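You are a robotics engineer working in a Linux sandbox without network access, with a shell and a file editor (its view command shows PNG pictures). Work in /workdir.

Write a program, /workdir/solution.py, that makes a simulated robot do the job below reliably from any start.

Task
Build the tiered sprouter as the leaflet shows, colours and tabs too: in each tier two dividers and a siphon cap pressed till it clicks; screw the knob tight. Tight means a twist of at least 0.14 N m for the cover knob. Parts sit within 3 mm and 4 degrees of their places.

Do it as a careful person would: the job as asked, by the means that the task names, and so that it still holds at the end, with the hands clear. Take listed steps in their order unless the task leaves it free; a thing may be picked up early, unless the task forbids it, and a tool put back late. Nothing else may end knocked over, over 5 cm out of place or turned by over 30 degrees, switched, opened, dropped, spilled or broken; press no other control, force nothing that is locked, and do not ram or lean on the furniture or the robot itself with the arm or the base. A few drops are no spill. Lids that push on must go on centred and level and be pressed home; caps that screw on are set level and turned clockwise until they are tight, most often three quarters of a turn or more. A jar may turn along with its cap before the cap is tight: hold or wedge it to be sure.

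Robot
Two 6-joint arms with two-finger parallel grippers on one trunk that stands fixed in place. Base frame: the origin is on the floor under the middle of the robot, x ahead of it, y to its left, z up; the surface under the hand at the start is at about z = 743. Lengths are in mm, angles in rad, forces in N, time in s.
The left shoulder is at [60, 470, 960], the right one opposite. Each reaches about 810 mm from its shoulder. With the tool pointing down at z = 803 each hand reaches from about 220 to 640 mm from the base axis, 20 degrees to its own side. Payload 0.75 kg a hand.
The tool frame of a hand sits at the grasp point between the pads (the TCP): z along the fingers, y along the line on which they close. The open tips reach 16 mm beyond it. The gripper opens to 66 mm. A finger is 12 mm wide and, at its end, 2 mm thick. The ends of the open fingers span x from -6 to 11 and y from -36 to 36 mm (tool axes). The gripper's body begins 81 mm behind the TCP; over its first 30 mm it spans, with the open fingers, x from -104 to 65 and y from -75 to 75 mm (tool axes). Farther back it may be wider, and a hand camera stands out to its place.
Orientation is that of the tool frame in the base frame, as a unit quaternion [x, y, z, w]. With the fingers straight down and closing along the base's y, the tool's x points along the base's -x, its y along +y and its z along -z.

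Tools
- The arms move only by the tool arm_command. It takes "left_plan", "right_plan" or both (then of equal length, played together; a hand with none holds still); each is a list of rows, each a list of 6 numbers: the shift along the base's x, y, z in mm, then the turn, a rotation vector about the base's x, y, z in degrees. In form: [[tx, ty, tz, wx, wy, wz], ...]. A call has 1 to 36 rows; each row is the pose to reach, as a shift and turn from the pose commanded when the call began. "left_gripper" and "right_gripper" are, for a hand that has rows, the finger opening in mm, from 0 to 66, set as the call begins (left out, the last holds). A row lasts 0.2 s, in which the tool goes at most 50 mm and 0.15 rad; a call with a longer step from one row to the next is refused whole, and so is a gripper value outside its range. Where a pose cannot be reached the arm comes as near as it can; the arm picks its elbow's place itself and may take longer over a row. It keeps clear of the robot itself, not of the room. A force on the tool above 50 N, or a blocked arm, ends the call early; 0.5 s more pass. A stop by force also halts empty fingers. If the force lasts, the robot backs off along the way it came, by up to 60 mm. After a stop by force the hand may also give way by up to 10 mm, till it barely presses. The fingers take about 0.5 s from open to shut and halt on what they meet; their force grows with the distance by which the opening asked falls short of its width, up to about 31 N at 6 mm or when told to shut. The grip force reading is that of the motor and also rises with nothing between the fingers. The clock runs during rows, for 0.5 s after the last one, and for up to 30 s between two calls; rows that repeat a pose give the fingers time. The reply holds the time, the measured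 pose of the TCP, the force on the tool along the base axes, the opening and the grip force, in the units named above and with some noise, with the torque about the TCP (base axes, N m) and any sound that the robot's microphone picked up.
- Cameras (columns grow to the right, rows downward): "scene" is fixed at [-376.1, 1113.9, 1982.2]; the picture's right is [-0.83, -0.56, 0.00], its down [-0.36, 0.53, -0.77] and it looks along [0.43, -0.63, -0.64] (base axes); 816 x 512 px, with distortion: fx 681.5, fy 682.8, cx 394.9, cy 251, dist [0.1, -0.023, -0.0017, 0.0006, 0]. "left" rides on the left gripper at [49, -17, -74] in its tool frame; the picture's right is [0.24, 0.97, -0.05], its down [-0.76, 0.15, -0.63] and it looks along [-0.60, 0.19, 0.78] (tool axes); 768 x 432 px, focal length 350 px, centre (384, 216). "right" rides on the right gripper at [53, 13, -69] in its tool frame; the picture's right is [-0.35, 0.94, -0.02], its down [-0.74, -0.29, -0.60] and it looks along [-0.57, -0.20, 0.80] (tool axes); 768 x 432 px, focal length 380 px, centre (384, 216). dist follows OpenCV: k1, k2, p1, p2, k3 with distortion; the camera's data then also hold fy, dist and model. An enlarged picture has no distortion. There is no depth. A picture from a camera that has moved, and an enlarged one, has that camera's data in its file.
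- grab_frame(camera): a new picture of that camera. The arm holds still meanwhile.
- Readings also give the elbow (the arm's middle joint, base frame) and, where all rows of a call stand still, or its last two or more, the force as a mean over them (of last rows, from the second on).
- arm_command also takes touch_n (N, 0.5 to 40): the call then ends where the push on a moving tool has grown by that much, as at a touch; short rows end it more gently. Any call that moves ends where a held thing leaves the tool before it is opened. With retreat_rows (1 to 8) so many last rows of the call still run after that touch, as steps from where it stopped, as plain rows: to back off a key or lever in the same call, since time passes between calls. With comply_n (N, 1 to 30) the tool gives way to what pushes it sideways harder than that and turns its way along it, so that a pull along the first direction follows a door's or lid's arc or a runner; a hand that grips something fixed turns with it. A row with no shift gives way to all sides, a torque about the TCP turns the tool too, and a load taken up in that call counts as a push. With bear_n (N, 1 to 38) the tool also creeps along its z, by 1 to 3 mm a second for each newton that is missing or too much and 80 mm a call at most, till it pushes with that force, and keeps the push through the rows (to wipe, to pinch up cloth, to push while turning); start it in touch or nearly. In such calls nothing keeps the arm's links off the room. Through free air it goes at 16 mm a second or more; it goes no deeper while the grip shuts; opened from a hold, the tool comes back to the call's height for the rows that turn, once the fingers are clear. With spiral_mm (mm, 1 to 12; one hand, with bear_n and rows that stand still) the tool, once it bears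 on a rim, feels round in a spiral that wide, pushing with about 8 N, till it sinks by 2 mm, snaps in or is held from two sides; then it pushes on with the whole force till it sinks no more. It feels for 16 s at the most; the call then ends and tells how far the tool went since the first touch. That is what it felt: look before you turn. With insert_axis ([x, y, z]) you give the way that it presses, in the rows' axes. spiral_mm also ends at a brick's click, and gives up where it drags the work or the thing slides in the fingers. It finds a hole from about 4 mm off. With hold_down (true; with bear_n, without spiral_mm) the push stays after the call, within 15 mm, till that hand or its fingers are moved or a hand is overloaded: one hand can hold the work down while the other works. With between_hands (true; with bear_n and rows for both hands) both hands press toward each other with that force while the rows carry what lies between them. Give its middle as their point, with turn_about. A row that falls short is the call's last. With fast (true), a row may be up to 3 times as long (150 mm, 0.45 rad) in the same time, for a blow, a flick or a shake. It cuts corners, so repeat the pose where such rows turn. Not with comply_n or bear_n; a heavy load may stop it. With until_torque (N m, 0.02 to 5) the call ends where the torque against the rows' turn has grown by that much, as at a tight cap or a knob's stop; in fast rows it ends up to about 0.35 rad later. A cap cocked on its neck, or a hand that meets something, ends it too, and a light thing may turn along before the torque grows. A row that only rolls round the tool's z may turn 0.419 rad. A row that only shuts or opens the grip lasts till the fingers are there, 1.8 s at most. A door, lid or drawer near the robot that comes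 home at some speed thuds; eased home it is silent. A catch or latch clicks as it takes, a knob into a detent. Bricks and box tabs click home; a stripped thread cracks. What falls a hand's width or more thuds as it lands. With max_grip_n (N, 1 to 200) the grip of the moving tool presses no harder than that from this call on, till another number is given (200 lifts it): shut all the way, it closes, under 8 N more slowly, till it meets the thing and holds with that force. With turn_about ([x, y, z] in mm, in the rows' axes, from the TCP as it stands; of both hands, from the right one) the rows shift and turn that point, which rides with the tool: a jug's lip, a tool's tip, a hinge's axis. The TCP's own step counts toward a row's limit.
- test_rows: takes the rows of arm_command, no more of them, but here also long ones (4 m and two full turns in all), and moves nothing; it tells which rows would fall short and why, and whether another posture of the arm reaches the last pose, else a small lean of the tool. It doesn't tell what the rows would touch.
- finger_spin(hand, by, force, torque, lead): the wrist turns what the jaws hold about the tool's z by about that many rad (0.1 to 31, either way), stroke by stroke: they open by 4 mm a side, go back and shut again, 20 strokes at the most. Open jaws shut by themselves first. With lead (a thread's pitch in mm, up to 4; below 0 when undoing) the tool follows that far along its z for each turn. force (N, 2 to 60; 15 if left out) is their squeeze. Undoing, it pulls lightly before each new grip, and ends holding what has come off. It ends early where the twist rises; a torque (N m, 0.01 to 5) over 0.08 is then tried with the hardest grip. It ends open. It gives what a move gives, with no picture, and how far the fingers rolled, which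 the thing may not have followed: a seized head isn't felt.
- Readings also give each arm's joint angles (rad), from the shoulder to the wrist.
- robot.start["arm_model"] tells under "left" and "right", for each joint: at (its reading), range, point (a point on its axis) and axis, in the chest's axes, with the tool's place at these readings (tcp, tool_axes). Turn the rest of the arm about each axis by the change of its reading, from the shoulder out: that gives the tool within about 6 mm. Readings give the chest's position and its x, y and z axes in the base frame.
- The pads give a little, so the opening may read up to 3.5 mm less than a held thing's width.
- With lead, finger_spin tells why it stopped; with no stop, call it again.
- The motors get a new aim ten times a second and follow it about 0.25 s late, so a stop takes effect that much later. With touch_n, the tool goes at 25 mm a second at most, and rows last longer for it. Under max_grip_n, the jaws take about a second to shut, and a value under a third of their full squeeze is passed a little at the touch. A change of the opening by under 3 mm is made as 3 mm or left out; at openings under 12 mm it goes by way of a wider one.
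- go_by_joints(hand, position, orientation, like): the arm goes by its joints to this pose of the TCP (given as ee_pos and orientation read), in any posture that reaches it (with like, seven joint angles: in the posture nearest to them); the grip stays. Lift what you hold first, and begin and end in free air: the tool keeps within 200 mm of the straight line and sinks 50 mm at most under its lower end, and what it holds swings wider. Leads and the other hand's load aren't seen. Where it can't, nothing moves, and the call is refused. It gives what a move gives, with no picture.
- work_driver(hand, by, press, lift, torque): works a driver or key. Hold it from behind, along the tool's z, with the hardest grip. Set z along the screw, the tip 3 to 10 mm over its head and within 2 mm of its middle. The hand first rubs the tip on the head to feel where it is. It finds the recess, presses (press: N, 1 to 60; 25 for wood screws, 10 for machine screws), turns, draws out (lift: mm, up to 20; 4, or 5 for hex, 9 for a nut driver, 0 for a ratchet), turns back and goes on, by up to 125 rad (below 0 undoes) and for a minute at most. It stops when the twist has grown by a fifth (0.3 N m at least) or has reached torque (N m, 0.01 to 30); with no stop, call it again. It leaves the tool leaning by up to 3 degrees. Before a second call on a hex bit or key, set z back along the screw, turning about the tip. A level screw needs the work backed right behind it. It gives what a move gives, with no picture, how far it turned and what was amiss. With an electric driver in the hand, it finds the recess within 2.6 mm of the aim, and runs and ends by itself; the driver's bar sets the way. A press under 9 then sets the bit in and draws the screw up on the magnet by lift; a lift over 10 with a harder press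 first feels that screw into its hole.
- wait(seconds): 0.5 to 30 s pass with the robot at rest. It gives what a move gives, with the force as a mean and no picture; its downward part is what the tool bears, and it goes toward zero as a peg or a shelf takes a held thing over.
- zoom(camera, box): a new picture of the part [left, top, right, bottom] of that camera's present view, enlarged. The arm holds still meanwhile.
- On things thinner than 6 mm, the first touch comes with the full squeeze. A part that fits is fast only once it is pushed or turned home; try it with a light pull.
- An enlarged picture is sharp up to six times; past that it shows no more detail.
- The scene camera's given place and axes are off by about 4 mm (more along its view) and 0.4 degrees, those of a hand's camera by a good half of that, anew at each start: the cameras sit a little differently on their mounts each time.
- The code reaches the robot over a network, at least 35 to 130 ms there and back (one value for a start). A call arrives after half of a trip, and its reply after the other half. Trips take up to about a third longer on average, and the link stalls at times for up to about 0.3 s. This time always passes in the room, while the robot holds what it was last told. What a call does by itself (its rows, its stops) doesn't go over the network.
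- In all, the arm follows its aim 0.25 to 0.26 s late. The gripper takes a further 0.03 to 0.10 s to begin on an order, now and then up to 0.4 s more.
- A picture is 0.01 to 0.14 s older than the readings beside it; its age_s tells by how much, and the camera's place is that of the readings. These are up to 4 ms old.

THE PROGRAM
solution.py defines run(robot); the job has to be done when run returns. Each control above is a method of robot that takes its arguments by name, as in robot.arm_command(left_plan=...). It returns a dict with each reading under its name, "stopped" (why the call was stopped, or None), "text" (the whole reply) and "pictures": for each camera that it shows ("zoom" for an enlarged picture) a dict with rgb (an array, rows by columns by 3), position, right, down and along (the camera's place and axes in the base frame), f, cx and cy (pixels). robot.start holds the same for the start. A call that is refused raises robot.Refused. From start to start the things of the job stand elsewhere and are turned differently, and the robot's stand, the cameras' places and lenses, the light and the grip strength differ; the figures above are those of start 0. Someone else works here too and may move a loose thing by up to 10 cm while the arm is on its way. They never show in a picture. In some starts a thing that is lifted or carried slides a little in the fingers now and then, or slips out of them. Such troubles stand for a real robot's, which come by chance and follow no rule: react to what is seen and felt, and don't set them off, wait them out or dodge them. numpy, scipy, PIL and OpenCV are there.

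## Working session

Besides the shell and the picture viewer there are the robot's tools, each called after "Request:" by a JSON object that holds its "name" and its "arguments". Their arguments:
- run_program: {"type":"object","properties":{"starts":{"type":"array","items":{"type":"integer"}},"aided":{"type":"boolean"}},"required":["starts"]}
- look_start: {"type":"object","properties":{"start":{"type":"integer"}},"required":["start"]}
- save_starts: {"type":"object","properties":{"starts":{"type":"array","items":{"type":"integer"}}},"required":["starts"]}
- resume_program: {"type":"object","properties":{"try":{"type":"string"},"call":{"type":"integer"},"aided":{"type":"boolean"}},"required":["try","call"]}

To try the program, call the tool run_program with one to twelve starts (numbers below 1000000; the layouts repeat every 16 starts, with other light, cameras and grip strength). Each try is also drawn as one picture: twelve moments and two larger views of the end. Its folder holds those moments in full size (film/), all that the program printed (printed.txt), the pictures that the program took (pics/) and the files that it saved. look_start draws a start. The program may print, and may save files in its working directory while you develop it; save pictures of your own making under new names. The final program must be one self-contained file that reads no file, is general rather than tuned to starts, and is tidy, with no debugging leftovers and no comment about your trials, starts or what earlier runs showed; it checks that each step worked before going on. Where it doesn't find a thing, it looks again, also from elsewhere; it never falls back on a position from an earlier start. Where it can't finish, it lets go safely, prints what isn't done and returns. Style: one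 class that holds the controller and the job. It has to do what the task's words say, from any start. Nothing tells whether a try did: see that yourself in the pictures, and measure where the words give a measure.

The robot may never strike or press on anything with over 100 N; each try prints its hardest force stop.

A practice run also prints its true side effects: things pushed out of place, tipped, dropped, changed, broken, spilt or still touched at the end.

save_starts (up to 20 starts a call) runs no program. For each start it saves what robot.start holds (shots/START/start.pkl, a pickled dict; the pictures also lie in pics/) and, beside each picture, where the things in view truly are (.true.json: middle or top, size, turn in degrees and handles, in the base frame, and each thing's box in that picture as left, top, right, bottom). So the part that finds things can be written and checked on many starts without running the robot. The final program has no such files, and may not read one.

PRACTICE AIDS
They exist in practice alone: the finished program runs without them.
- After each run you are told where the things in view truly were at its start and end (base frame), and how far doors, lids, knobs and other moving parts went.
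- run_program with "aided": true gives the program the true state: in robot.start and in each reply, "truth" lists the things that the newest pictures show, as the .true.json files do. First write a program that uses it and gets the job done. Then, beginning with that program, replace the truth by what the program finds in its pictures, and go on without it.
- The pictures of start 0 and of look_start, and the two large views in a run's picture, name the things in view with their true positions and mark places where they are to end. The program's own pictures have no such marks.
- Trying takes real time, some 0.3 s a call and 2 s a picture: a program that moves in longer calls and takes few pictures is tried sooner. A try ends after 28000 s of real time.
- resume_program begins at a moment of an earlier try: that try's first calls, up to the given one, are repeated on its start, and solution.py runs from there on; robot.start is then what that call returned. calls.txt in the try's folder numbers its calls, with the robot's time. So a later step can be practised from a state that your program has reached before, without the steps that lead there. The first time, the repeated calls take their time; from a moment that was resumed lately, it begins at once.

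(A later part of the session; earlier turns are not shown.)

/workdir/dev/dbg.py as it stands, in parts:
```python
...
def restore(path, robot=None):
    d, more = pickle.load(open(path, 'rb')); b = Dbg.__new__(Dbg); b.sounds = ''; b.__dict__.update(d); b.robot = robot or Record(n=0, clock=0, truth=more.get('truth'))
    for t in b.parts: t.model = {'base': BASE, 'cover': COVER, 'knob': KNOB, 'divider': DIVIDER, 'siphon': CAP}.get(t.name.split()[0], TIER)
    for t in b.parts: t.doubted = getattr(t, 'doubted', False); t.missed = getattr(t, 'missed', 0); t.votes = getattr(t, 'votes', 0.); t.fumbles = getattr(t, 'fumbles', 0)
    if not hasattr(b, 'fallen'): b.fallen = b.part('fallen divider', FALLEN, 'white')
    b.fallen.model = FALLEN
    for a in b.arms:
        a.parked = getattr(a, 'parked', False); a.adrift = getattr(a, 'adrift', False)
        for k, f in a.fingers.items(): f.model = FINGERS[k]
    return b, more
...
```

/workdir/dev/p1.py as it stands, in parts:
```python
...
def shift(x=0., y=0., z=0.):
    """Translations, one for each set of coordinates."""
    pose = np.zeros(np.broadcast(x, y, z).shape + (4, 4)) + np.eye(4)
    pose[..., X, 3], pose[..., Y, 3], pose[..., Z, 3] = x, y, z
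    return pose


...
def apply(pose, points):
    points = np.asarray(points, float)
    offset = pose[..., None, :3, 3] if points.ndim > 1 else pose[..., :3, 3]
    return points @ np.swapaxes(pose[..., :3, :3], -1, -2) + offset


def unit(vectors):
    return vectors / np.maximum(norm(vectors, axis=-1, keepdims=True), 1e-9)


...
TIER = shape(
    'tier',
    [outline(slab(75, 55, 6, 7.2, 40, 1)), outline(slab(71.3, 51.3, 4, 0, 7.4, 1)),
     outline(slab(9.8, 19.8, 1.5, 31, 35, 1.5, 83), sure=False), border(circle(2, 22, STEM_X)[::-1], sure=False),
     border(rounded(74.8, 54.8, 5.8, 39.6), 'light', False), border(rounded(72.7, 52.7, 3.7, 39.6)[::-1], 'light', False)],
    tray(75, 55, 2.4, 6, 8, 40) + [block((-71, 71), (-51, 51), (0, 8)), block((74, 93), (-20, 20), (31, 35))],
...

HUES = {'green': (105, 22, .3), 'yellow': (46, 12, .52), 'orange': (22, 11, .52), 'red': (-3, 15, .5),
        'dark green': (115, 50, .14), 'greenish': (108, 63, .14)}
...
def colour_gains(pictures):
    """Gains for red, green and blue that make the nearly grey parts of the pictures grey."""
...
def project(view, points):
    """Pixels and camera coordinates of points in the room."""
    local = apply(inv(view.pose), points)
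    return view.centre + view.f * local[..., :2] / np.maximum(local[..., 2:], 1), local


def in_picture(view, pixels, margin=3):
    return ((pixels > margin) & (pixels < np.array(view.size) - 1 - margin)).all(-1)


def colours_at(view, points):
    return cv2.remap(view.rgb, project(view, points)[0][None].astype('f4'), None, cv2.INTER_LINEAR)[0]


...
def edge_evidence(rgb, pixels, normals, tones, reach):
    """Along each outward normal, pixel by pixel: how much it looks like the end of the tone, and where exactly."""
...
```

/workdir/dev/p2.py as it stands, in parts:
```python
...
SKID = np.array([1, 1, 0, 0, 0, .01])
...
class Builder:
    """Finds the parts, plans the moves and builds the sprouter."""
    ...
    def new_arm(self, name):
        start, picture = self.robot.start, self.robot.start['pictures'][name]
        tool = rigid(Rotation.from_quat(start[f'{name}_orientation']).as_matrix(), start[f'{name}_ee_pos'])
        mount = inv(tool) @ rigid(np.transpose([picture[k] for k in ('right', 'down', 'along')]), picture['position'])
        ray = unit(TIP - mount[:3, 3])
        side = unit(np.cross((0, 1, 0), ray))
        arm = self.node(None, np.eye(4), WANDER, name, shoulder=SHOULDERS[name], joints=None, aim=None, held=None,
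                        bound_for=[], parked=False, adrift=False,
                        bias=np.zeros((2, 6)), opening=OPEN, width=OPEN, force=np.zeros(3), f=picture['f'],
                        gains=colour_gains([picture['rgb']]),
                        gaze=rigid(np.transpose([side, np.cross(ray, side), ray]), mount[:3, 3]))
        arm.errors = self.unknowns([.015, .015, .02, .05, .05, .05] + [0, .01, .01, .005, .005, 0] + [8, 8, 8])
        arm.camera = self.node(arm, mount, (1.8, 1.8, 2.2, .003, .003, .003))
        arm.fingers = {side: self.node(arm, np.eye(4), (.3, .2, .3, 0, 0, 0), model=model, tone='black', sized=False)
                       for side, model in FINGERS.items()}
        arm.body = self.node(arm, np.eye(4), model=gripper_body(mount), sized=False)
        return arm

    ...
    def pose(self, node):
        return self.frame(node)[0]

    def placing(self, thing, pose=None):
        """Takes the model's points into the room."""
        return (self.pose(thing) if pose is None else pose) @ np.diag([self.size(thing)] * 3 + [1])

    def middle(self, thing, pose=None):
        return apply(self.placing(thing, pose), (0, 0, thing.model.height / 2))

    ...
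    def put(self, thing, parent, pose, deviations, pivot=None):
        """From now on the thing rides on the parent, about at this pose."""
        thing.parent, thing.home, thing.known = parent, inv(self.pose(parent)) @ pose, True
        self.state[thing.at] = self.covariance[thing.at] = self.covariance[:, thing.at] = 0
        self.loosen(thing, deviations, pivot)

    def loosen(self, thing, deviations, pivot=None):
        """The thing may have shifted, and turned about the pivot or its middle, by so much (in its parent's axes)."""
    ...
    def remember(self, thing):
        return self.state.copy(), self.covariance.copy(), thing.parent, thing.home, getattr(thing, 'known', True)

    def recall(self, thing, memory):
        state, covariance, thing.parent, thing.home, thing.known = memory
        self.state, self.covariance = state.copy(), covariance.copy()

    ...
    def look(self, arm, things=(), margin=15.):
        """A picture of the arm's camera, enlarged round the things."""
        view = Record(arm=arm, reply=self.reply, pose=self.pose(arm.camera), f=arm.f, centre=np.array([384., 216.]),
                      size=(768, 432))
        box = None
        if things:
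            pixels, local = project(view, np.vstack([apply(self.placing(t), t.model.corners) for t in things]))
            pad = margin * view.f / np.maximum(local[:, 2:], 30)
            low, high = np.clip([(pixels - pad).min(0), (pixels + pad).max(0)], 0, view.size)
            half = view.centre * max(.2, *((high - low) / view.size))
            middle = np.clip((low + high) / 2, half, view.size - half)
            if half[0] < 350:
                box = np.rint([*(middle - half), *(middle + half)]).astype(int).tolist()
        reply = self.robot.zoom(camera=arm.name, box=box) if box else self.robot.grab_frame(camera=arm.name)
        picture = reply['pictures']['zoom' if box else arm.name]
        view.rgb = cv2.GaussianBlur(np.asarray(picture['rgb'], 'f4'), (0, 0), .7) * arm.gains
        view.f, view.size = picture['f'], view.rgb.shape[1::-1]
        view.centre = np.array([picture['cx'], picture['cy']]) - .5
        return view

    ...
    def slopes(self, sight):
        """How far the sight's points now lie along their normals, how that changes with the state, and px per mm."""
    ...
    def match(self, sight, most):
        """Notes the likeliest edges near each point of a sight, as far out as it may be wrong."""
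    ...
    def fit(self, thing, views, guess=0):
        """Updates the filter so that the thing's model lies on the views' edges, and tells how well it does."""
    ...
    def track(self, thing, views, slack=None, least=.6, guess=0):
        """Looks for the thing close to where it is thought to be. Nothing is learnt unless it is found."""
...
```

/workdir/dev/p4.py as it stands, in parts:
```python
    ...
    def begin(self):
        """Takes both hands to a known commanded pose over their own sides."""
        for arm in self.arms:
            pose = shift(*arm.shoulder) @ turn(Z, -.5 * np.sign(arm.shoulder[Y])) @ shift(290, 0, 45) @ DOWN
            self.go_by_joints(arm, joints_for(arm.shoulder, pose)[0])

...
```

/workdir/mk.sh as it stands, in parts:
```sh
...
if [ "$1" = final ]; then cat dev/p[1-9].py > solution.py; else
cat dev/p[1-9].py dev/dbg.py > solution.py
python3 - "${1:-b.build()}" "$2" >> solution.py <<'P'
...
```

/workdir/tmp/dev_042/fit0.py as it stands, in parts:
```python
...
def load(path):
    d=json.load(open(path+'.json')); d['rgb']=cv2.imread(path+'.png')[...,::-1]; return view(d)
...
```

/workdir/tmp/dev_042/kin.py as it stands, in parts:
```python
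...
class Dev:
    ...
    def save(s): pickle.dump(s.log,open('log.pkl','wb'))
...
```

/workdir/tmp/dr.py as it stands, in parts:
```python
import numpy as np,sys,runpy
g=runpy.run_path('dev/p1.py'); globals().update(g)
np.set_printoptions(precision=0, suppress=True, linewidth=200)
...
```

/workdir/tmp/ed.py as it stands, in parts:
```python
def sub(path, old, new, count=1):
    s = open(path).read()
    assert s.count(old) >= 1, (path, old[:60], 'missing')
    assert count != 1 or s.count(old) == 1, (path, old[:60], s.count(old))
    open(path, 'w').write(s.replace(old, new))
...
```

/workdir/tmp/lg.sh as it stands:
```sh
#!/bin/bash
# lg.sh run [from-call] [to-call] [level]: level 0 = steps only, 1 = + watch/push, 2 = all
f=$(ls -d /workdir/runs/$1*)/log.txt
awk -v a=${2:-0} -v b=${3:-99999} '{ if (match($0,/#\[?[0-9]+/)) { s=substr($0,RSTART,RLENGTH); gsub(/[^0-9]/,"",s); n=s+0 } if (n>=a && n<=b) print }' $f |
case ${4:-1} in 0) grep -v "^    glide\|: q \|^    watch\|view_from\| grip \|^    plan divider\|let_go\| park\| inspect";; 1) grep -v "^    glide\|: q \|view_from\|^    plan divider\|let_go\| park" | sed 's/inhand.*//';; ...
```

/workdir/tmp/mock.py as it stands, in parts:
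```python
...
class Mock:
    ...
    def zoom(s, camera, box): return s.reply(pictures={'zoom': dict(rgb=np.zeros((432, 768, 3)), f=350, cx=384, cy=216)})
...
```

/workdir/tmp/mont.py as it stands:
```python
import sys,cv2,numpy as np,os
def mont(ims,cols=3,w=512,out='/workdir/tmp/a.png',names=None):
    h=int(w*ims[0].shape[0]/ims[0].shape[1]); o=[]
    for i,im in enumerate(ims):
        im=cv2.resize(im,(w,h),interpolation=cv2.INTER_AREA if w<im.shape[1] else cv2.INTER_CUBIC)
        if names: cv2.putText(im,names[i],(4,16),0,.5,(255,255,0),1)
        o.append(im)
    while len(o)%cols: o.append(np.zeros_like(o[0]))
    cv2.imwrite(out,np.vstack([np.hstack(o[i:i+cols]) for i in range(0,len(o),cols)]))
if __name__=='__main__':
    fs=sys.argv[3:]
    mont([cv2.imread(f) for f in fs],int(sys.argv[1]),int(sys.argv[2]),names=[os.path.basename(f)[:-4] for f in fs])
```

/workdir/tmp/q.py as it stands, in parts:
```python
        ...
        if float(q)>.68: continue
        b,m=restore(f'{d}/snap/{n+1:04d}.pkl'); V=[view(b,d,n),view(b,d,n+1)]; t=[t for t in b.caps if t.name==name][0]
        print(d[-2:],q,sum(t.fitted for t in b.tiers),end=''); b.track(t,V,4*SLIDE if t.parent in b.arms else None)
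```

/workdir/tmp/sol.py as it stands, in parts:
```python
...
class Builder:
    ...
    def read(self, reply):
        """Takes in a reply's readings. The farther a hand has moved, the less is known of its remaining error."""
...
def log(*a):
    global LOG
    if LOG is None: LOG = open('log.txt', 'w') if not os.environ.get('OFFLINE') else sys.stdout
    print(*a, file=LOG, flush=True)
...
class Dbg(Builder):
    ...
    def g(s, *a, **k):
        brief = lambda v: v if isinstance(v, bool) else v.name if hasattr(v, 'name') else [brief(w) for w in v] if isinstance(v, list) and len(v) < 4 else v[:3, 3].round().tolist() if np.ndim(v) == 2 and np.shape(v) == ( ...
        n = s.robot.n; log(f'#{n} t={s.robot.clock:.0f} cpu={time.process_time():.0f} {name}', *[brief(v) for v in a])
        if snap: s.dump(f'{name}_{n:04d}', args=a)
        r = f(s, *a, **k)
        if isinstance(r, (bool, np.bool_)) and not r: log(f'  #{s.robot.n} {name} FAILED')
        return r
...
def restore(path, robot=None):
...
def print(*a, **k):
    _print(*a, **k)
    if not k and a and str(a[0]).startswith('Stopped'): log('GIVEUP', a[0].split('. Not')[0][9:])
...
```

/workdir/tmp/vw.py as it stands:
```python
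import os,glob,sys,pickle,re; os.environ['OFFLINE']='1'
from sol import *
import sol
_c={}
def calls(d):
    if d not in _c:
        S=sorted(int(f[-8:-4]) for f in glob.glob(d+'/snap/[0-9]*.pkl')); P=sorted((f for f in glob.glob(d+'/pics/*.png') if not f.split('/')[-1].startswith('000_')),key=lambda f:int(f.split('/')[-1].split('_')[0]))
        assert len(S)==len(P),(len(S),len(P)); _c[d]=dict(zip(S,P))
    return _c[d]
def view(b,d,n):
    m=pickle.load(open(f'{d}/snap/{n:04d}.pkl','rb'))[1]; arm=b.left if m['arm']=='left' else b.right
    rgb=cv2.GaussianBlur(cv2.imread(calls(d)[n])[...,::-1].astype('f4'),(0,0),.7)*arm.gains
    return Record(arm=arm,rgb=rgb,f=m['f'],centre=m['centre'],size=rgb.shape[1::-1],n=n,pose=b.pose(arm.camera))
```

```bash
cd /workdir; cat > tmp/e.py <<'E'
from ed import *
sub('dev/p1.py',"'yellow': (46, 12, .52)","'yellow': (45, 12, .52)")
sub('dev/p2.py',"gains=colour_gains([picture['rgb']]),","gains=np.ones((2, 3), 'f4'),")
sub('dev/p2.py',"(0, 0), .7) * arm.gains","(0, 0), .7) * arm.gains[1 if box else 0]")
sub('dev/p4.py','''        """Takes both hands to a known commanded pose over their own sides."""
        for arm in self.arms:
''','''        """Measures the colour casts of wide and of enlarged pictures, and takes each hand to a known commanded pose."""
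        for arm in self.arms:
            enlarged = self.robot.zoom(camera=arm.name, box=[16, 9, 752, 423])['pictures']['zoom']
            arm.gains[:] = [colour_gains([picture['rgb']]) for picture in (self.robot.start['pictures'][arm.name], enlarged)]
''')
sub('tmp/vw.py',"        assert len(S)==len(P)","        P=P[len(P)-len(S):] if len(P)-len(S)==2 else P\n        assert len(S)==len(P)")
sub('tmp/vw.py',"*arm.gains","*arm.gains[int('zoom' in calls(d)[n])]")
sub('dev/dbg.py',"        for k, f in a.fingers.items(): f.model","""        if a.gains.ndim == 1:
            z = os.path.dirname(path) + '/../zg.pkl'; a.gains = np.array([a.gains, pickle.load(open(z, 'rb'))[a.name] if os.path.exists(z) else a.gains], 'f4')
        for k, f in a.fingers.items(): f.model""")
E
PYTHONPATH=tmp python3 tmp/e.py; cat mk.sh; ./mk.sh; python3 tmp/su.py 048 | cut -c1-480; cat tmp/kn.py
```

```text
#!/bin/bash
# mk.sh final | mk.sh [main code] [resume snapshot]
cd /workdir
if [ "$1" = final ]; then cat dev/p[1-9].py > solution.py; else
cat dev/p[1-9].py dev/dbg.py > solution.py
python3 - "${1:-b.build()}" "$2" >> solution.py <<'P'
import sys,os
print('MAIN =',repr(sys.argv[1])); print('RESUME =',repr(os.path.abspath(sys.argv[2]) if sys.argv[2] else None))
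P
cp solution.py tmp/sol.py
fi
python3 -c "import runpy; runpy.run_path('solution.py')"
048/65 42 BpsL? |82 Tp:.~ |118 Dp:.~:. |162 Dp:.:. |203 Crpsrpsp:.~ |280 Tp:. |312 Dp:.~:. |351 Dp:.:. |389 Crpsrpsp:. |452 Tp:. |481 Dp:.:.~ |519 Dp:.~:. |561 Crpsrpsp:. |624 Vp:.~ |662 Kp:.kooooooot END 904 1419.6
048/66 46 BpsL? |86 Tp:.~~ |123 Dp:.:. |162 Dp:.:. |200 CrpL?rpsp:.~ |261 Tp:.~ |302 Dp:.:. |343 Dp:.:. |384 Crpsrpsp:.~~ |451 Tp:. |482 Dp:.~:. |525 Dp:.:. |564 Crpsrpsp!:. |630 Vp:.~ |658 Kp:.kooooooot END 860 1327.5
048/67 60 Bp!!!s |94 Tp:.~~.~~.~~.~~.~~.~ |199 Dp:.~:. |242 Dp:.:.~ |281 Crpsp:.~ |338 Tp:.~ |376 Dp:.:.~ |421 Dp:.:. |462 CrpL?rpsrpsp:.P# |545 Tp!L?p:. |590 Dp:.~:. |635 Dp:.~:. |675 Crpsrpsp:.~ |742 Vp:. |774 Krpsp:.kooooooooot END 1038 1585.2
048/68 78 Bps |111 TpL?p:. |153 Dp:.~:. |192 Dp:.:. |233 Crpsp:.~ |288 Tp:.~ |321 Dp:.~:. |365 Dp:.:. |409 CrpL?rpsp:. |458 Tp:.~ |493 Dp:.:.~ |533 Dp:.:. |574 Crpsrpsp:.~ |640 Vp:. |671 Kp:.kooooooot END 892 1300.6
048/69 56 Bps |87 Tp:.~ |123 Dp:.~:.~ |171 Dp:.~:.~ |210 Crpsp:. |265 Tp:. |297 Dp:.:. |337 Dp:.:. |382 Crpsp:.~ |436 Tp:. |469 DpsXp:.:. |537 Dp:.~:.~ |579 Crpsrpsp:. |642 Vp:. |671 Kp:.kooooooooot END 882 1394.9
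048/70 48 Bps! |78 Tp:. |108 Dp:.:.~ |147 Dp:.:. |184 Crpsp:.~ |241 TpL?p:. |280 Dp:.:. |316 Dp:.:. |352 Crpsrpsp:.~P |439 TpL?p:. |488 Dp:.:. |530 Dp:.:. |567 CrpsL?rpsrpsp:.~ |660 Vp#!LX?p:. |708 Kp:.k.k.k.k.kooooooot END 980 1460.6
048/71 60 Bps |93 Tp:. |124 Dp:.:. |161 Dp:.:.~ |202 Crpsp:.P# |276 Tp:.~ |312 Dp:.:. |357 Dp:.~:.~ |408 Crpsrpsp:.~ |477 Tp:. |513 Dp:.:.~ |555 Dp:.:.~ |596 Crpsrpsp!:. |658 Vp:. |686 Kp:.kooooooot END 907 1339.6
048/72 52 Bps |85 Tp:.~ |115 Dp:.~:.~ |158 Dp:.~:. |198 Crpsrpsp:. |271 Tp:.~ |307 Dp:.:. |344 Dp:.:. |383 Crpsrpsp:.~ |443 Tp!:. |472 Drpsp:.:.~ |526 Drpsp:.:.~ |580 Crpsrpsp!:. |642 Vp:. |671 Kp:.kooooooot END 895 1306.4
048/73 42 Bps |72 Tp:.~ |108 Dp:.~:.~ |149 Dp:.:. |195 Crpsp:.~ |249 Tp:. |280 Dp:.:. |322 Dp:.:.~ |361 Crpsrpsp:. |421 Tp:.~ |455 Dp:.:. |493 Dp:.~:. |538 Crpsrpsp!:. |601 Vp:.~ |638 Kp:.k.koooooooot END 873 1334.9
048/74 56 Bps |86 Tp:. |117 Dp:.:. |155 Dp:.:. |194 CrpL?rpsp:. |261 Tp:. |289 Dp:.:. |326 Dp:.:. |367 Crpsrpsp:. |429 Tp:. |460 Dp:.~:. |497 Dp:.:. |538 Crpsrpsp:. |609 Vp:.~ |643 Kp:.kooooooot END 842 1294.1
048/75 48 BpL?ps |85 Tp:.~ |120 Dp:.:. |158 Dp:.:. |197 Crpsp:. |254 TpL?Lr?Lr?Lr?Lr?Lr?Lr?Lr?Lr?Lr?Lr?Lr?Lr?Lr GIVEUP the tier could not be fitted END 489 845.3
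048/76 42 Bp!!!s |75 Tp:. |109 Dp:.:. |147 Dp:.~:.~ |186 Crpsp:. |236 Tp:. |267 Dp:.~:. |315 Dp:.~:.~ |363 Crpsp:.~ |411 Tp:. |446 Dp:.:. |487 Dp:.:. |532 Crpsrpsp:. |599 Vp:. |632 Kp:.k.koooooot END 824 1267.2
# knob phase truth: base yaw, and offsets of tiers/cover in the base's frame
import os,glob,sys,pickle,re; os.environ['OFFLINE']='1'
from sol import *
for d in sorted(sum((glob.glob(f'../runs/{a}*') for a in sys.argv[2:]),[])):
    L=open(d+'/log.txt').read(); ts=[int(x) for x in re.findall(r'#(\d+) t=\d+ cpu=\d+ tighten',L)]
    if not ts: continue
    print(d,ts); last=None; out=[]
    for f in sorted(glob.glob(d+'/snap/[0-9]*.pkl')):
        n=int(f[-8:-4])
        if n<ts[0]-int(sys.argv[1]): continue
        T={t['name']:t for t in pickle.load(open(f,'rb'))[1]['truth']}
        B=T['sprouter base']; R=turn(Z,radians(B['yaw']))[:2,:2]; c=np.array(B['centre'][:2])+R@(0,.9); s=T['green tier']['size'][0]/168
        line=f"base {B['centre'][:2]} {B['yaw']:.0f} |"
        for k,dx in (('green tier',9),('yellow tier',-9),('orange tier',9),('sprouter cover',0)):
            o=(np.array(T[k]['centre'][:2])-c)@R-(dx*s,0); line+=f" {o[0]:4.1f} {o[1]:4.1f} {(T[k]['yaw']-B['yaw']+90)%180-90:2.0f}° |"
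        line+=f" knob {(T['cover knob']['yaw']-T['sprouter cover']['yaw'])%360:.0f}"
        if line!=last: print('  ',n,line)
        last=line
```

```bash
cd /workdir/tmp; for s in 65 66 67 68 69 70 71 72 73 74 76; do python3 kn.py 45 048_start$s | tail -1; done; python3 kn.py 200 048_start72 048_start65 | cut -c1-130; cd ..; W=170 tmp/lg.sh 048_start72 850 900 2 | grep -v "roll\|grip" | tail -40
```

```text
   898 base [332.0, -21.0] 165 |  0.2  0.7  0° |  0.9  0.9 -1° |  0.5 -0.2 -1° |  1.4  1.5 -1° | knob 170
   854 base [341.0, -26.0] 178 | -0.5 -0.6  0° | -0.5 -0.2 -1° | -0.5 -1.6 -2° |  0.0 -0.9 -2° | knob 193
   1032 base [361.0, 23.0] 1 |  0.6 -1.1  0° |  0.4 -0.7  0° |  1.6 -0.1 -1° |  1.0  0.1 -1° | knob 321
   886 base [340.0, -23.0] 166 |  0.8 -0.4  0° |  1.2 -0.9  0° |  1.0 -1.4 -1° |  0.7  0.3 -1° | knob 17
   876 base [370.0, 44.0] 164 | -0.1 -0.3  0° |  0.8 -0.2 -1° | -0.1 -0.3 -2° | -0.3  0.1 -2° | knob 23
   974 base [348.0, -31.0] -167 | -0.3 -0.0  0° | -0.3  0.4 -1° | -0.3 -0.0 -2° | -0.7  0.3 -2° | knob 242
   901 base [389.0, -45.0] 91 | -0.1 -1.1  0° | -0.9 -0.7 -1° | -0.1 -2.1 -1° | -1.0 -0.9 -1° | knob 2
   889 base [373.0, 51.0] -31 |  0.5  0.3  0° | -0.3  1.5  0° | -0.6  2.0  0° |  0.2  2.7  0° | knob 293
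   867 base [349.0, 24.0] -15 | -0.3  0.5 -1° | -0.5  0.6 -1° | -1.5  1.2 -1° | -1.7  1.7 -1° | knob 17
   836 base [346.0, -23.0] -107 |  0.5  1.1  0° |  0.5  0.6 -1° |  0.8  0.1 -2° |  0.7  0.3 -2° | knob 243
   817 base [400.0, 58.0] 166 | -0.7  0.1  0° | -0.7 -0.2 -1° | -0.7  0.1 -1° | -1.2 -0.2 -2° | knob 119
../runs/048_start65 [853]
   654 base [332.0, -21.0] 165 |  0.5 -0.2  0° |  0.2 -0.3  0° | -0.2 -1.5  0° |  0.3 -1.9  0° | knob 162
   661 base [332.0, -21.0] 165 |  0.5 -0.2  0° |  0.2 -0.3  0° | -0.2 -1.5  0° | -0.3  0.1  0° | knob 162
   677 base [332.0, -21.0] 165 |  0.5 -0.2  0° |  0.2 -0.3  0° | -0.2 -1.5  0° | -0.3  0.1  0° | knob 58
   681 base [332.0, -21.0] 165 |  0.5 -0.2  0° |  0.2 -0.3  0° | -0.2 -1.5  0° | -0.3  0.1  0° | knob 57
   690 base [332.0, -21.0] 165 |  0.5 -0.2  0° |  0.2 -0.3  0° | -0.2 -1.5  0° | -0.3  0.1  0° | knob 58
   693 base [332.0, -21.0] 165 |  0.5 -0.2  0° |  0.2 -0.3  0° |  0.7 -1.2  0° |  0.0 -0.9  0° | knob 57
   701 base [332.0, -21.0] 165 |  0.5 -0.2  0° |  0.2 -0.3  0° |  0.5 -0.2  0° |  0.0 -0.9  0° | knob 57
   718 base [332.0, -21.0] 165 |  0.5 -0.2  0° |  0.2 -0.3  0° |  0.5 -0.2  0° |  0.7  0.3  0° | knob 101
   734 base [332.0, -21.0] 165 |  0.5 -0.2  0° |  0.2 -0.3  0° |  0.5 -0.2 -1° |  1.7  0.6  0° | knob 157
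   746 base [332.0, -21.0] 165 |  0.5 -0.2  0° |  0.2 -0.3  0° |  0.5 -0.2 -1° |  1.0 -0.6 -1° | knob 215
   761 base [332.0, -21.0] 165 |  0.5 -0.2  0° |  0.2 -0.3 -1° |  0.7 -1.2 -1° |  0.3 -1.9 -1° | knob 272
   795 base [332.0, -21.0] 165 |  0.5 -0.2  0° |  0.2 -0.3 -1° | -0.5 -0.5 -1° |  0.0 -0.9 -1° | knob 328
   829 base [332.0, -21.0] 165 |  0.5 -0.2  0° |  0.5 -1.3 -1° | -0.2 -1.5 -1° |  0.3 -1.9 -1° | knob 25
   863 base [332.0, -21.0] 165 | -0.5 -0.5  0° |  0.5 -1.3 -1° | -0.2 -1.5 -1° | -1.0 -1.2 -2° | knob 170
   868 base [332.0, -21.0] 165 | -0.5 -0.5  0° |  0.5 -1.3 -1° | -0.2 -1.5 -1° | -1.2 -0.2 -1° | knob 170
   874 base [332.0, -21.0] 165 |  0.2  0.7  0° |  0.9  0.9 -1° | -0.0  1.7 -1° |  1.2  2.5 -1° | knob 170
   884 base [332.0, -21.0] 165 |  0.2  0.7  0° |  0.9  0.9 -1° | -0.0  1.7 -1° |  0.4  1.3 -1° | knob 170
   892 base [332.0, -21.0] 165 |  0.2  0.7  0° |  0.9  0.9 -1° | -0.0  1.7 -1° |  1.2  2.5 -1° | knob 170
   898 base [332.0, -21.0] 165 |  0.2  0.7  0° |  0.9  0.9 -1° |  0.5 -0.2 -1° |  1.4  1.5 -1° | knob 170
../runs/048_start72 [856]
   658 base [373.0, 51.0] -30 | -0.4 -0.4  0° | -1.5 -0.2  0° | -1.8  0.0  0° | -2.4  1.2  0° | knob 11
   663 base [373.0, 51.0] -30 | -0.4 -0.4  0° | -1.5 -0.2  0° | -0.9  0.5  0° | -1.0  0.8  0° | knob 11
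   670 base [373.0, 51.0] -30 | -0.4 -0.4  0° | -1.0 -1.1  0° | -0.4 -0.4  0° |  0.9 -0.4  0° | knob 11
   686 base [373.0, 51.0] -30 | -0.4 -0.4  0° | -1.0 -1.1  0° | -0.4 -0.4  0° |  0.9 -0.4  0° | knob 274
   689 base [373.0, 51.0] -30 | -0.4 -0.4  0° | -1.0 -1.1  0° | -0.4 -0.4  0° |  0.9 -0.4  0° | knob 273
   695 base [373.0, 51.0] -30 | -0.4 -0.4  0° | -1.0 -1.1  0° | -0.4 -0.4  0° |  0.4  0.5  0° | knob 274
   698 base [373.0, 51.0] -30 | -0.4 -0.4  0° | -1.0 -1.1  0° | -0.4 -0.4  0° | -1.0  0.8  0° | knob 274
   705 base [373.0, 51.0] -30 | -0.4 -0.4  0° | -1.0 -1.1  0° | -0.4 -0.4  0° |  0.4  0.5  0° | knob 274
   725 base [373.0, 51.0] -30 | -0.4 -0.4  0° | -0.6  0.3 -1° |  0.5  0.1 -1° |  0.4  0.5 -2° | knob 320
   741 base [373.0, 51.0] -30 | -0.4 -0.4 -1° | -0.6  0.3 -1° |  0.5  0.1 -1° |  0.4  0.5 -2° | knob 17
   756 base [373.0, 51.0] -30 | -0.4 -0.4 -1° |  0.3  0.8 -1° |  0.5  0.1 -2° |  1.2  1.0 -2° | knob 74
   771 base [373.0, 51.0] -30 |  0.5  0.1 -1° |  0.3  0.8 -2° |  1.3  0.6 -2° |  2.1  1.5 -2° | knob 131
   785 base [373.0, 51.0] -30 |  0.5  0.1 -1° |  0.3  0.8 -2° |  0.5  0.1 -2° |  1.7  0.1 -2° | knob 188
   822 base [373.0, 51.0] -30 |  0.5  0.1 -1° |  0.3  0.8 -2° |  1.3  0.6 -2° |  2.6  0.6 -2° | knob 240
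   866 base [373.0, 51.0] -31 |  0.5  0.3  0° |  0.2  0.6  0° |  1.3  0.8  0° |  2.1  1.5  0° | knob 293
   872 base [373.0, 51.0] -31 |  0.5  0.3  0° |  1.1  1.2  0° |  0.8  1.7  0° |  1.5  2.4  0° | knob 293
   877 base [373.0, 51.0] -31 |  0.5  0.3  0° | -0.3  1.5  0° | -0.6  2.0  0° | -1.2  3.0  0° | knob 293
   889 base [373.0, 51.0] -31 |  0.5  0.3  0° | -0.3  1.5  0° | -0.6  2.0  0° |  0.2  2.7  0° | knob 293
  #[866, 867] rl cover: q 0.97 sc 0.96 sh 0.87 su 2 at [381.  59. 900.] err [ 4.7  7.  -1.1] yaw 0.7 tilt 0.1/0
  #[866] r orange tier: q 0.43 sc 0.46 sh 0.31 su 1 at [388.  56. 870.] err [ 4.8  8.7 -0.2] yaw 1.8 tilt 0.1/0
  #[866] r yellow tier: q 0.83 sc 0.50 sh 0.11 su 0 at [371.  64. 834.] err [ 5.   7.1 -0.8] yaw 0.3 tilt 0.1/0
  #[866] r green tier: q 0.67 sc 0.54 sh 0.25 su 1 at [387.  56. 799.] err [ 5.3  9.4 -0.9] yaw 0.5 tilt 0.1/0
  #[866, 867] rl knob: q 0.83 sc 0.89 sh 1.00 su 1 at [381.  59. 916.] err [ 4.7  7.  -0.2] tilt 0.4/0
    watch_knob True h 0.4 shear [-1.5  2.1] tool off [-2.1  1.5 -2.7] [-2.6 -0.2]
    glide x2 off [-0.3  0.1  0.8] [ 0.1 -0.3 -0.2] F [-5.4  6.4 -2. ] w 48.9
  #[872, 873] rl cover: q 0.97 sc 0.96 sh 0.88 su 1 at [381.  60. 900.] err [ 4.6  7.  -1.1] yaw 0.8 tilt 0.1/0
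  #[872] r orange tier: q 0.86 sc 0.88 sh 0.44 su 1 at [389.  57. 870.] err [ 5.6  8.8 -0.2] yaw 0.7 tilt 0.1/0
  #[872] r yellow tier: q 0.83 sc 0.57 sh 0.10 su 1 at [371.  64. 834.] err [ 4.1  7.  -0.8] yaw 0.6 tilt 0.1/0
  #[872] r green tier: q 0.67 sc 0.70 sh 0.25 su 2 at [387.  57. 799.] err [ 4.8  9.5 -0.9] yaw 1.7 tilt 0.1/0
  #[872, 873] rl knob: q 0.69 sc 0.79 sh 0.64 su 6 at [380.  60. 915.] err [ 4.4  6.6 -0.8] tilt 0.7/0
    watch_knob True h -0.1 shear [-1.8  1.4] tool off [-0.5 -0.1  0.8] [-2.6 -1.2]
    glide x1 off [ 0.3  0.1 -0.1] [ 0.1  0.2 -0. ] F [ 7.  -8.7  0.6] w 30.2
  #[877, 878] rl cover: q 0.96 sc 0.97 sh 0.84 su 6 at [379.  62. 900.] err [ 4.5  7.2 -1.2] yaw 0.9 tilt 0.2/0
  #[877] r orange tier: q 0.29 sc 0.59 sh 0.52 su 9 at [390.  60. 870.] err [ 7.7 10.7 -0.2] yaw 0.5 tilt 0.1/0
  #[877] r yellow tier: q 0.93 sc 0.56 sh 0.11 su 1 at [370.  65. 834.] err [ 4.4  6.9 -0.8] yaw 0.8 tilt 0.1/0
  #[877] r green tier: q 0.57 sc 0.44 sh 0.26 su 0 at [387.  56. 799.] err [ 4.8  9.4 -0.9] yaw 1.5 tilt 0.1/0
  #[877, 878] rl knob: q 0.83 sc 0.89 sh 1.00 su 1 at [378.  62. 915.] err [ 4.4  7.1 -0.6] tilt 0.9/0
    watch_knob True h 0.1 shear [ 0.2 -1.3] tool off [-0.7 -0.6  0.9] [-0.6 -3.2]
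    glide x2 off [ 0.  -0.4 -0.2] [-0.1 -0.1  0.2] F [ 2.7 -2.1  2.3] w 49.1
  #[883, 884] rl cover: q 0.96 sc 0.95 sh 0.88 su 2 at [379.  62. 900.] err [ 4.8  7.1 -1.1] yaw 0.9 tilt 0.3/0
  #[883] r orange tier: q 0.37 sc 0.51 sh 0.53 su 8 at [389.  58. 870.] err [ 7.3  9.3 -0.2] yaw -0.8 tilt 0.1/0
  #[883] r yellow tier: q 0.92 sc 0.56 sh 0.10 su 0 at [370.  65. 834.] err [ 4.4  6.9 -0.8] yaw 0.7 tilt 0.1/0
  #[883] r green tier: q 0.74 sc 0.54 sh 0.25 su 2 at [387.  56. 799.] err [ 5.3  9.3 -0.9] yaw 0.3 tilt 0.1/0
  #[883, 884] rl knob: q 0.65 sc 0.77 sh 0.73 su 2 at [379.  62. 915.] err [ 4.7  6.9 -1.6] tilt 1.1/0
    watch_knob True h 0.1 shear [ 0.5 -1.2] tool off [ 0.3 -0.1 -0.1] [-0.6 -3.2]
    glide x2 off [-0.1  0.4  0.2] [-0.2 -0.1 -0. ] F [-0.8  0.6  0.1] w 30.2
  #[889, 890] rl cover: q 0.96 sc 0.96 sh 0.85 su 3 at [379.  61. 900.] err [ 4.4  7.2 -1.1] yaw 0.8 tilt 0.2/0
  #[889] r orange tier: q 0.88 sc 0.93 sh 0.44 su 1 at [388.  58. 870.] err [ 5.6  8.9 -0.2] yaw 0.7 tilt 0.1/0
  #[889] r yellow tier: q 0.84 sc 0.56 sh 0.11 su 1 at [370.  65. 834.] err [ 4.5  6.9 -0.8] yaw 0.7 tilt 0.1/0
  #[889] r green tier: q 0.77 sc 0.77 sh 0.24 su 0 at [387.  56. 799.] err [ 5.4  9.3 -0.9] yaw 0.3 tilt 0.1/0
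  #[889, 890] rl knob: q 0.78 sc 0.86 sh 1.00 su 2 at [379.  61. 915.] err [ 4.3  7.1 -0.7] tilt 1.2/0
    watch_knob True h -0.0 shear [ 0.1 -0.5] tool off [ 0.6 -0.5 -0.4] [-1.6 -2.2]
    glide x1 off [-0.4  0.5  0.4] [ 0.  -0.1  0.1] F [-0.4 -1.  -3.9] w 49.1
#893 t=1297 put_back left
#893 t=1297 put_back right
#893 t=1297 park left
#894 t=1303 park right
END 895 1306.4 cpu 71.215160791
```

```bash
cd /workdir/tmp; cat > t6.py <<'E'
from vw import *
R=[]
for d in sorted(glob.glob('../runs/04[78]_*')):
    L=open(d+'/log.txt').read(); ts=[int(x) for x in re.findall(r'#(\d+) t=\d+ cpu=\d+ screw',L)]
    if not ts: continue
    E=[]
    for n in sorted(calls(d)):
        if n<ts[-1]+25: continue
        b,m=restore(f'{d}/snap/{n:04d}.pkl')
        if 'zoom' not in calls(d)[n]: T={t['name']:t for t in m['truth']}; continue
        if 'T' not in dir() or T is None: continue
        arm=b.left if m['arm']=='left' else b.right
        u=unit((b.middle(b.cover)-b.pose(arm.camera)[:3,3])[:2]); A=np.array([u,(-u[1],u[0])]).T
        e=[(apply(b.placing(t),c)-T[k]['centre'])[:2]@A for t,k,c in [(b.base,'sprouter base',(0,-.9,21))]+[(t,t.name,(9,0,20)) for t in b.tiers]+[(b.cover,'sprouter cover',(0,0,15.5))]]
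        E.append(np.array(e[:4])-e[4])
    T=None
    print(d[-2:],np.mean(E,0).ravel(),len(E), np.degrees(np.arctan2(u[1],u[0])-np.arctan2(*b.pose(b.base)[1::-1,0])).round()); R.append(np.mean(E,0).ravel())
print(np.mean(R,0),np.std(R,0))
E
python3 t6.py; cd ..; python3 tmp/mont.py 2 760 runs/048_start72/ov/{0889,0890}.jpg runs/048_start65/ov/{0898,0899}.jpg
```

```text
33 [ 0.6 -0.   0.4 -0.3  1.3  0.1  1.1 -0.1] 8 -225.0
40 [-1.6 -1.7  1.1  0.6  0.5  0.3  1.6  0.2] 7 90.0
54 [ 0.5 -0.2  1.3 -0.1 -0.1 -0.2  1.6 -0.3] 8 106.0
55 [ 2.7 -3.5  1.5 -0.4 -0.8 -0.2  1.7  0.3] 12 -150.0
58 [-0.2 -0.4  0.8 -0.1 -0.4 -0.4  0.6 -0.3] 6 46.0
60 [ 0.5  0.7  0.8  0.9 -0.3  0.6  1.8  0.8] 4 -115.0
62 [-0.6  2.9  0.8  1.2 -0.4  0.6  2.   0.2] 6 86.0
63 [1.  0.9 0.5 0.2 0.2 0.9 1.2 0.7] 7 60.0
64 [ 1.1  0.9  1.6  0.2 -0.5  0.3  1.7  0.7] 7 -78.0
65 [ 0.6 -0.6  0.7 -0.5 -0.6 -0.6  0.2  0.2] 11 -225.0
66 [ 0.6  0.6  0.9  0.1  0.5  0.6  0.8 -0.5] 6 -239.0
67 [1.6 1.5 1.1 1.2 0.9 0.8 1.5 0.7] 9 58.0
68 [-0.7 -0.3  0.5  0.3  0.3  0.4  0.8  0.2] 6 -226.0
69 [1.4 0.  0.8 0.2 0.1 0.1 1.8 0.6] 8 -115.0
70 [ 1.  -1.3  2.3 -0.2 -0.4 -0.5  1.3 -0.6] 6 107.0
71 [1.1 0.8 1.6 0.2 0.2 0.  1.6 0.3] 7 -152.0
72 [ 0.3  0.   2.   0.6 -0.4 -0.1  2.   0.1] 10 89.0
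73 [ 0.1  0.7  0.8  0.9 -0.2  0.3  1.6 -0.2] 9 75.0
74 [ 2.5 -0.2  1.2 -0.4 -1.2 -0.4  1.3 -0.2] 6 43.0
76 [-0.2 -1.1  0.8 -0.2 -0.8 -0.2  1.4  0.6] 4 -117.0
[ 0.6 -0.   1.1  0.2 -0.1  0.1  1.4  0.2] [1.  1.3 0.5 0.5 0.6 0.4 0.5 0.4]
```

View /workdir/tmp/a.png

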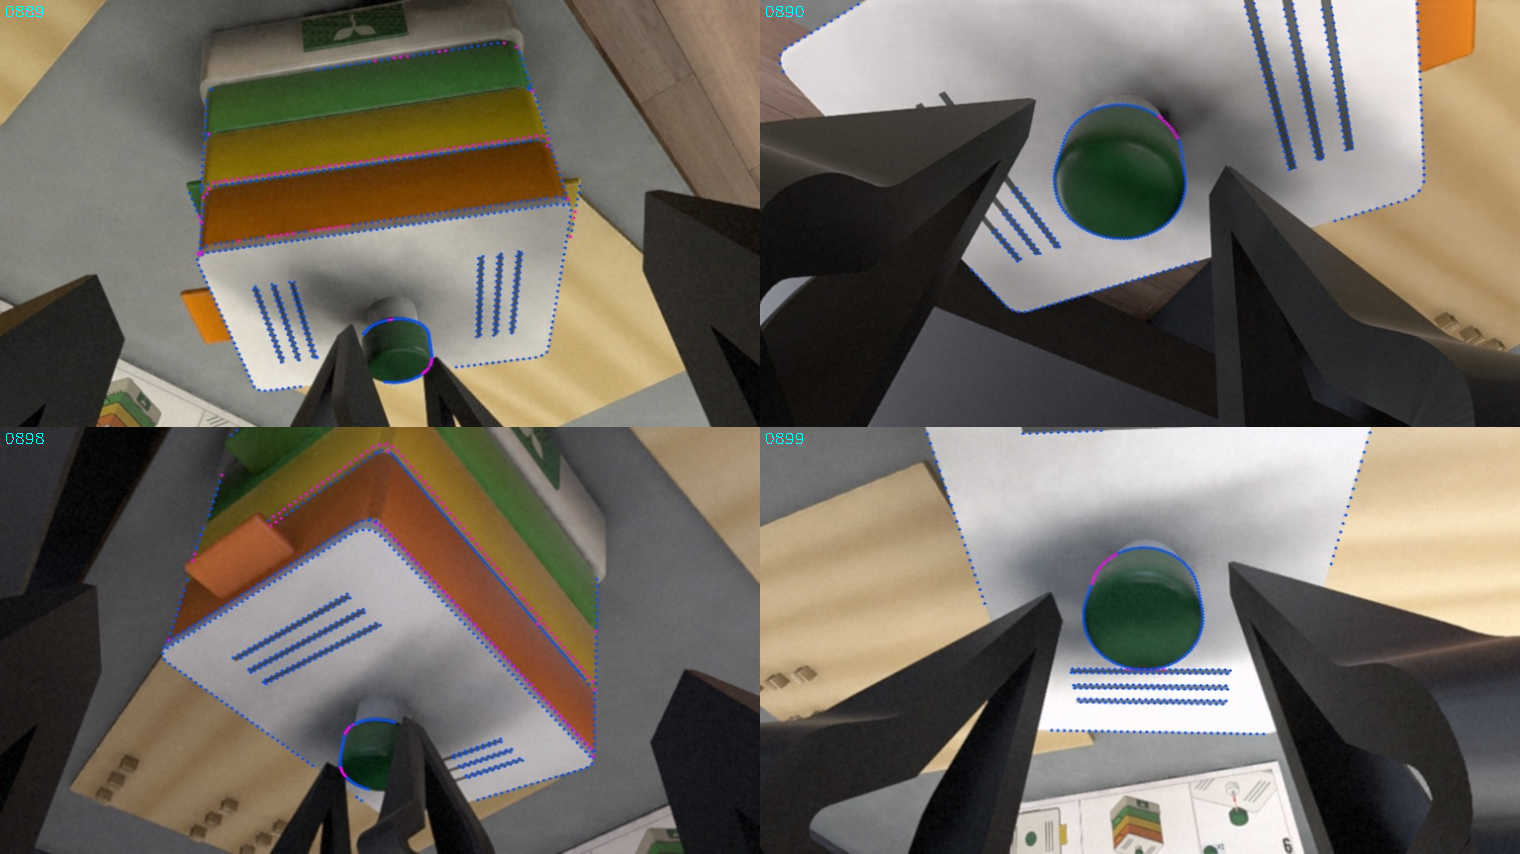

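```bash
cd /workdir/tmp; cat > t7.py <<'E'
from vw import *
sol.log=lambda *a:0
old=Builder.sight; MODE=[0]
def sight(s,v,t):
    r=old(s,v,t)
    if t.model is TIER and MODE[0]:
        k=(r.points[:,2]>9) if MODE[0]==1 else (r.points[:,2]<9)&(r.numbers==0)
        for f in 'points pixels numbers normals sure tones'.split(): setattr(r,f,getattr(r,f)[k])
    return r
Builder.sight=sight
R=[]
for d in sorted(glob.glob('../runs/048_*'))[:10]:
    C=calls(d); L=[l for l in open(d+'/log.txt') if re.match(r'  #\[\d+(, \d+)?\] \w+ \w+ tier',l)]
    for l in L[::3]:
        ns=eval(l.split('#')[1].split(']')[0]+']'); name=' '.join(l.split(':')[0].split()[-2:])
        b,m=restore(f'{d}/snap/{ns[-1]:04d}.pkl'); t=[t for t in b.parts if t.name==name][0]
        if not t.known or b.cover.fitted or t.parent in b.arms: continue
        V=[view(b,d,n) for n in ns]; MODE[0]=0
        b.loosen(t,(2,2,.1,.002,.002,.02)); mem=b.remember(t); Builder.fit(b,t,V); g=b.state-mem[0]; b.recall(t,mem); MODE[0]=1
        r=Builder.fit(b,t,V,g)
        if r.quality<.85 or r.surprise>20: continue
        MODE[0]=2
        for v in V:
            s=b.sight(v,t)
            if len(s.points)<10: continue
            ev,pl=edge_evidence(v.rgb,s.pixels,s.normals,s.tones,12); k=ev.argmax(1); i=np.arange(len(k)); sc=b.slopes(s)[2]
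            eye=apply(inv(b.placing(t)),b.pose(v.arm.camera)[:3,3]); ray=eye-s.points
            for ax,h in ((0,73.5),(1,53.5)):
                ok=(ev[i,k]>.3)&(abs(s.points[:,ax])>h)&(abs(s.points[:,1-ax])<(45,65)[ax])
                if ok.sum()>8: R.append((b.tiers.index(t) if t.fitted else 3,ax,np.degrees(np.median(np.arctan2(ray[ok,2],abs(ray[ok,ax])))),np.median((pl[i,k]/sc)[ok])))
R=np.array(R); np.save('low.npy',R)
for k in range(4):
  for ax in range(2):
    print(k,ax,end=': ')
    for lo in range(20,90,10):
        s=R[(R[:,0]==k)&(R[:,1]==ax)&(R[:,2]>=lo)&(R[:,2]<lo+10),3]
        if len(s): print(f'{lo}: {np.median(s):.2f}±{s.std():.2f}({len(s)})',end='  ')
    print()
E
time python3 t7.py
```

```text
0 0: 70: -1.23±0.65(10)  80: -1.23±0.72(13)  
0 1: 80: -0.78±0.73(20)  
1 0: 70: -0.12±0.34(9)  80: -0.08±0.59(11)  
1 1: 70: 0.13±0.04(4)  80: -0.26±0.81(18)  
2 0: 70: -0.30±0.16(6)  80: -0.11±0.44(17)  
2 1: 70: -0.03±0.78(9)  80: -0.23±0.50(15)  
3 0: 70: 0.03±1.06(21)  80: -0.59±1.01(15)  
3 1: 70: -1.56±0.62(10)  80: -0.93±0.74(22)  
real	1m32.351s
user	3m0.750s
sys	0m0.982s
```

```bash
cd /workdir/tmp; cat > t8.py <<'E'
from vw import *
sol.log=lambda *a:0
R=[]; ims=[]
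for d in sorted(glob.glob('../runs/04[78]_*')):
    L=open(d+'/log.txt').read(); ts=[int(x) for x in re.findall(r'#(\d+) t=\d+ cpu=\d+ screw',L)]
    if not ts: continue
    for n in sorted(calls(d)):
        if n<ts[-1]+25 or 'zoom' not in calls(d)[n] or n+1 not in calls(d): continue
        b,m=restore(f'{d}/snap/{n+1:04d}.pkl'); T={t['name']:t for t in m['truth']}
        V=[view(b,d,n),view(b,d,n+1)]; v=V[0]
        b.loosen(b.base,.5*SKID)
        if not b.track(b.cover,V,(1.5, 1.5, .2, .002, .002, .01)): continue
        e=apply(b.placing(b.cover),(0,0,15.5))-T['sprouter cover']['centre']; cp=b.pose(b.cover)
        P=[shift(*((T[t.name]['centre']+e-apply(b.placing(t),(9,0,20)))[:2]))@b.pose(t) for t in b.tiers]
        for t,p in zip(b.tiers+[b.cover],P+[cp]): b.put(t,t.parent,p,SKID)
        for j,t in enumerate(b.tiers):
            eye=apply(inv(b.placing(t)),b.pose(v.arm.camera)[:3,3])
            for ax in (0,1):
                sg=np.sign(eye[ax]); h=(75,55)[ax]
                if abs(eye[ax])<h+60: continue
                zs=np.arange(-4,18,.25); prof=0
                pts=np.zeros((15,len(zs),3)); pts[...,ax]=sg*h; pts[...,1-ax]=np.r_[np.linspace(-45,-28,7),np.linspace(28,45,8)][:,None]; pts[...,2]=zs
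                W=apply(b.placing(t),pts.reshape(-1,3))
                if not in_picture(v,project(v,W)[0]).all(): continue
                c=np.median(colours_at(v,W).reshape(15,-1,3),0); g=norm(np.gradient(c,axis=0),axis=1)
                R.append((j,ax,np.degrees(np.arctan2(eye[2]-7,abs(eye[ax])-h)),zs[g.argmax()]))
R=np.array(R)
for k in range(3):
  for ax in range(2):
    print(k,ax,end=': ')
    for lo in range(30,90,10):
        s=R[(R[:,0]==k)&(R[:,1]==ax)&(R[:,2]>=lo)&(R[:,2]<lo+10),3]
        if len(s): print(f'{lo}: {np.median(s):.2f}±{s.std():.2f}({len(s)})',end='  ')
    print()
E
time python3 t8.py; python3 - <<'E'
import cv2,glob,numpy as np,sys
sys.path.insert(0,'/workdir/tmp')
from vw import *
d='../runs/048_start72'
a=cv2.imread(calls(d)[889])[10:270,170:400]; o=cv2.imread(d+'/ov/0889.jpg')[10:270,170:400]
cv2.imwrite('a.png',cv2.resize(np.hstack([cv2.convertScaleAbs(a,alpha=1.4),o]),None,fx=3.3,fy=3.3,interpolation=cv2.INTER_CUBIC))
E
```

```text
0 0: 60: 4.88±3.11(34)  70: 13.25±4.82(33)  
0 1: 50: 7.25±1.48(82)  60: 8.00±1.64(44)  70: 5.00±4.46(15)  
1 0: 50: 7.75±1.09(13)  60: 8.25±1.41(29)  70: 8.38±1.65(18)  
1 1: 50: 7.75±0.99(99)  60: 7.75±1.11(35)  70: 9.00±1.09(14)  
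2 0: 50: 7.62±0.81(14)  60: 8.50±1.06(47)  70: 6.75±3.84(21)  
2 1: 40: 8.00±0.90(61)  50: 8.12±0.81(58)  60: 8.25±1.45(30)  70: 7.00±2.74(11)  
real	0m37.538s
user	1m12.694s
sys	0m0.688s
```

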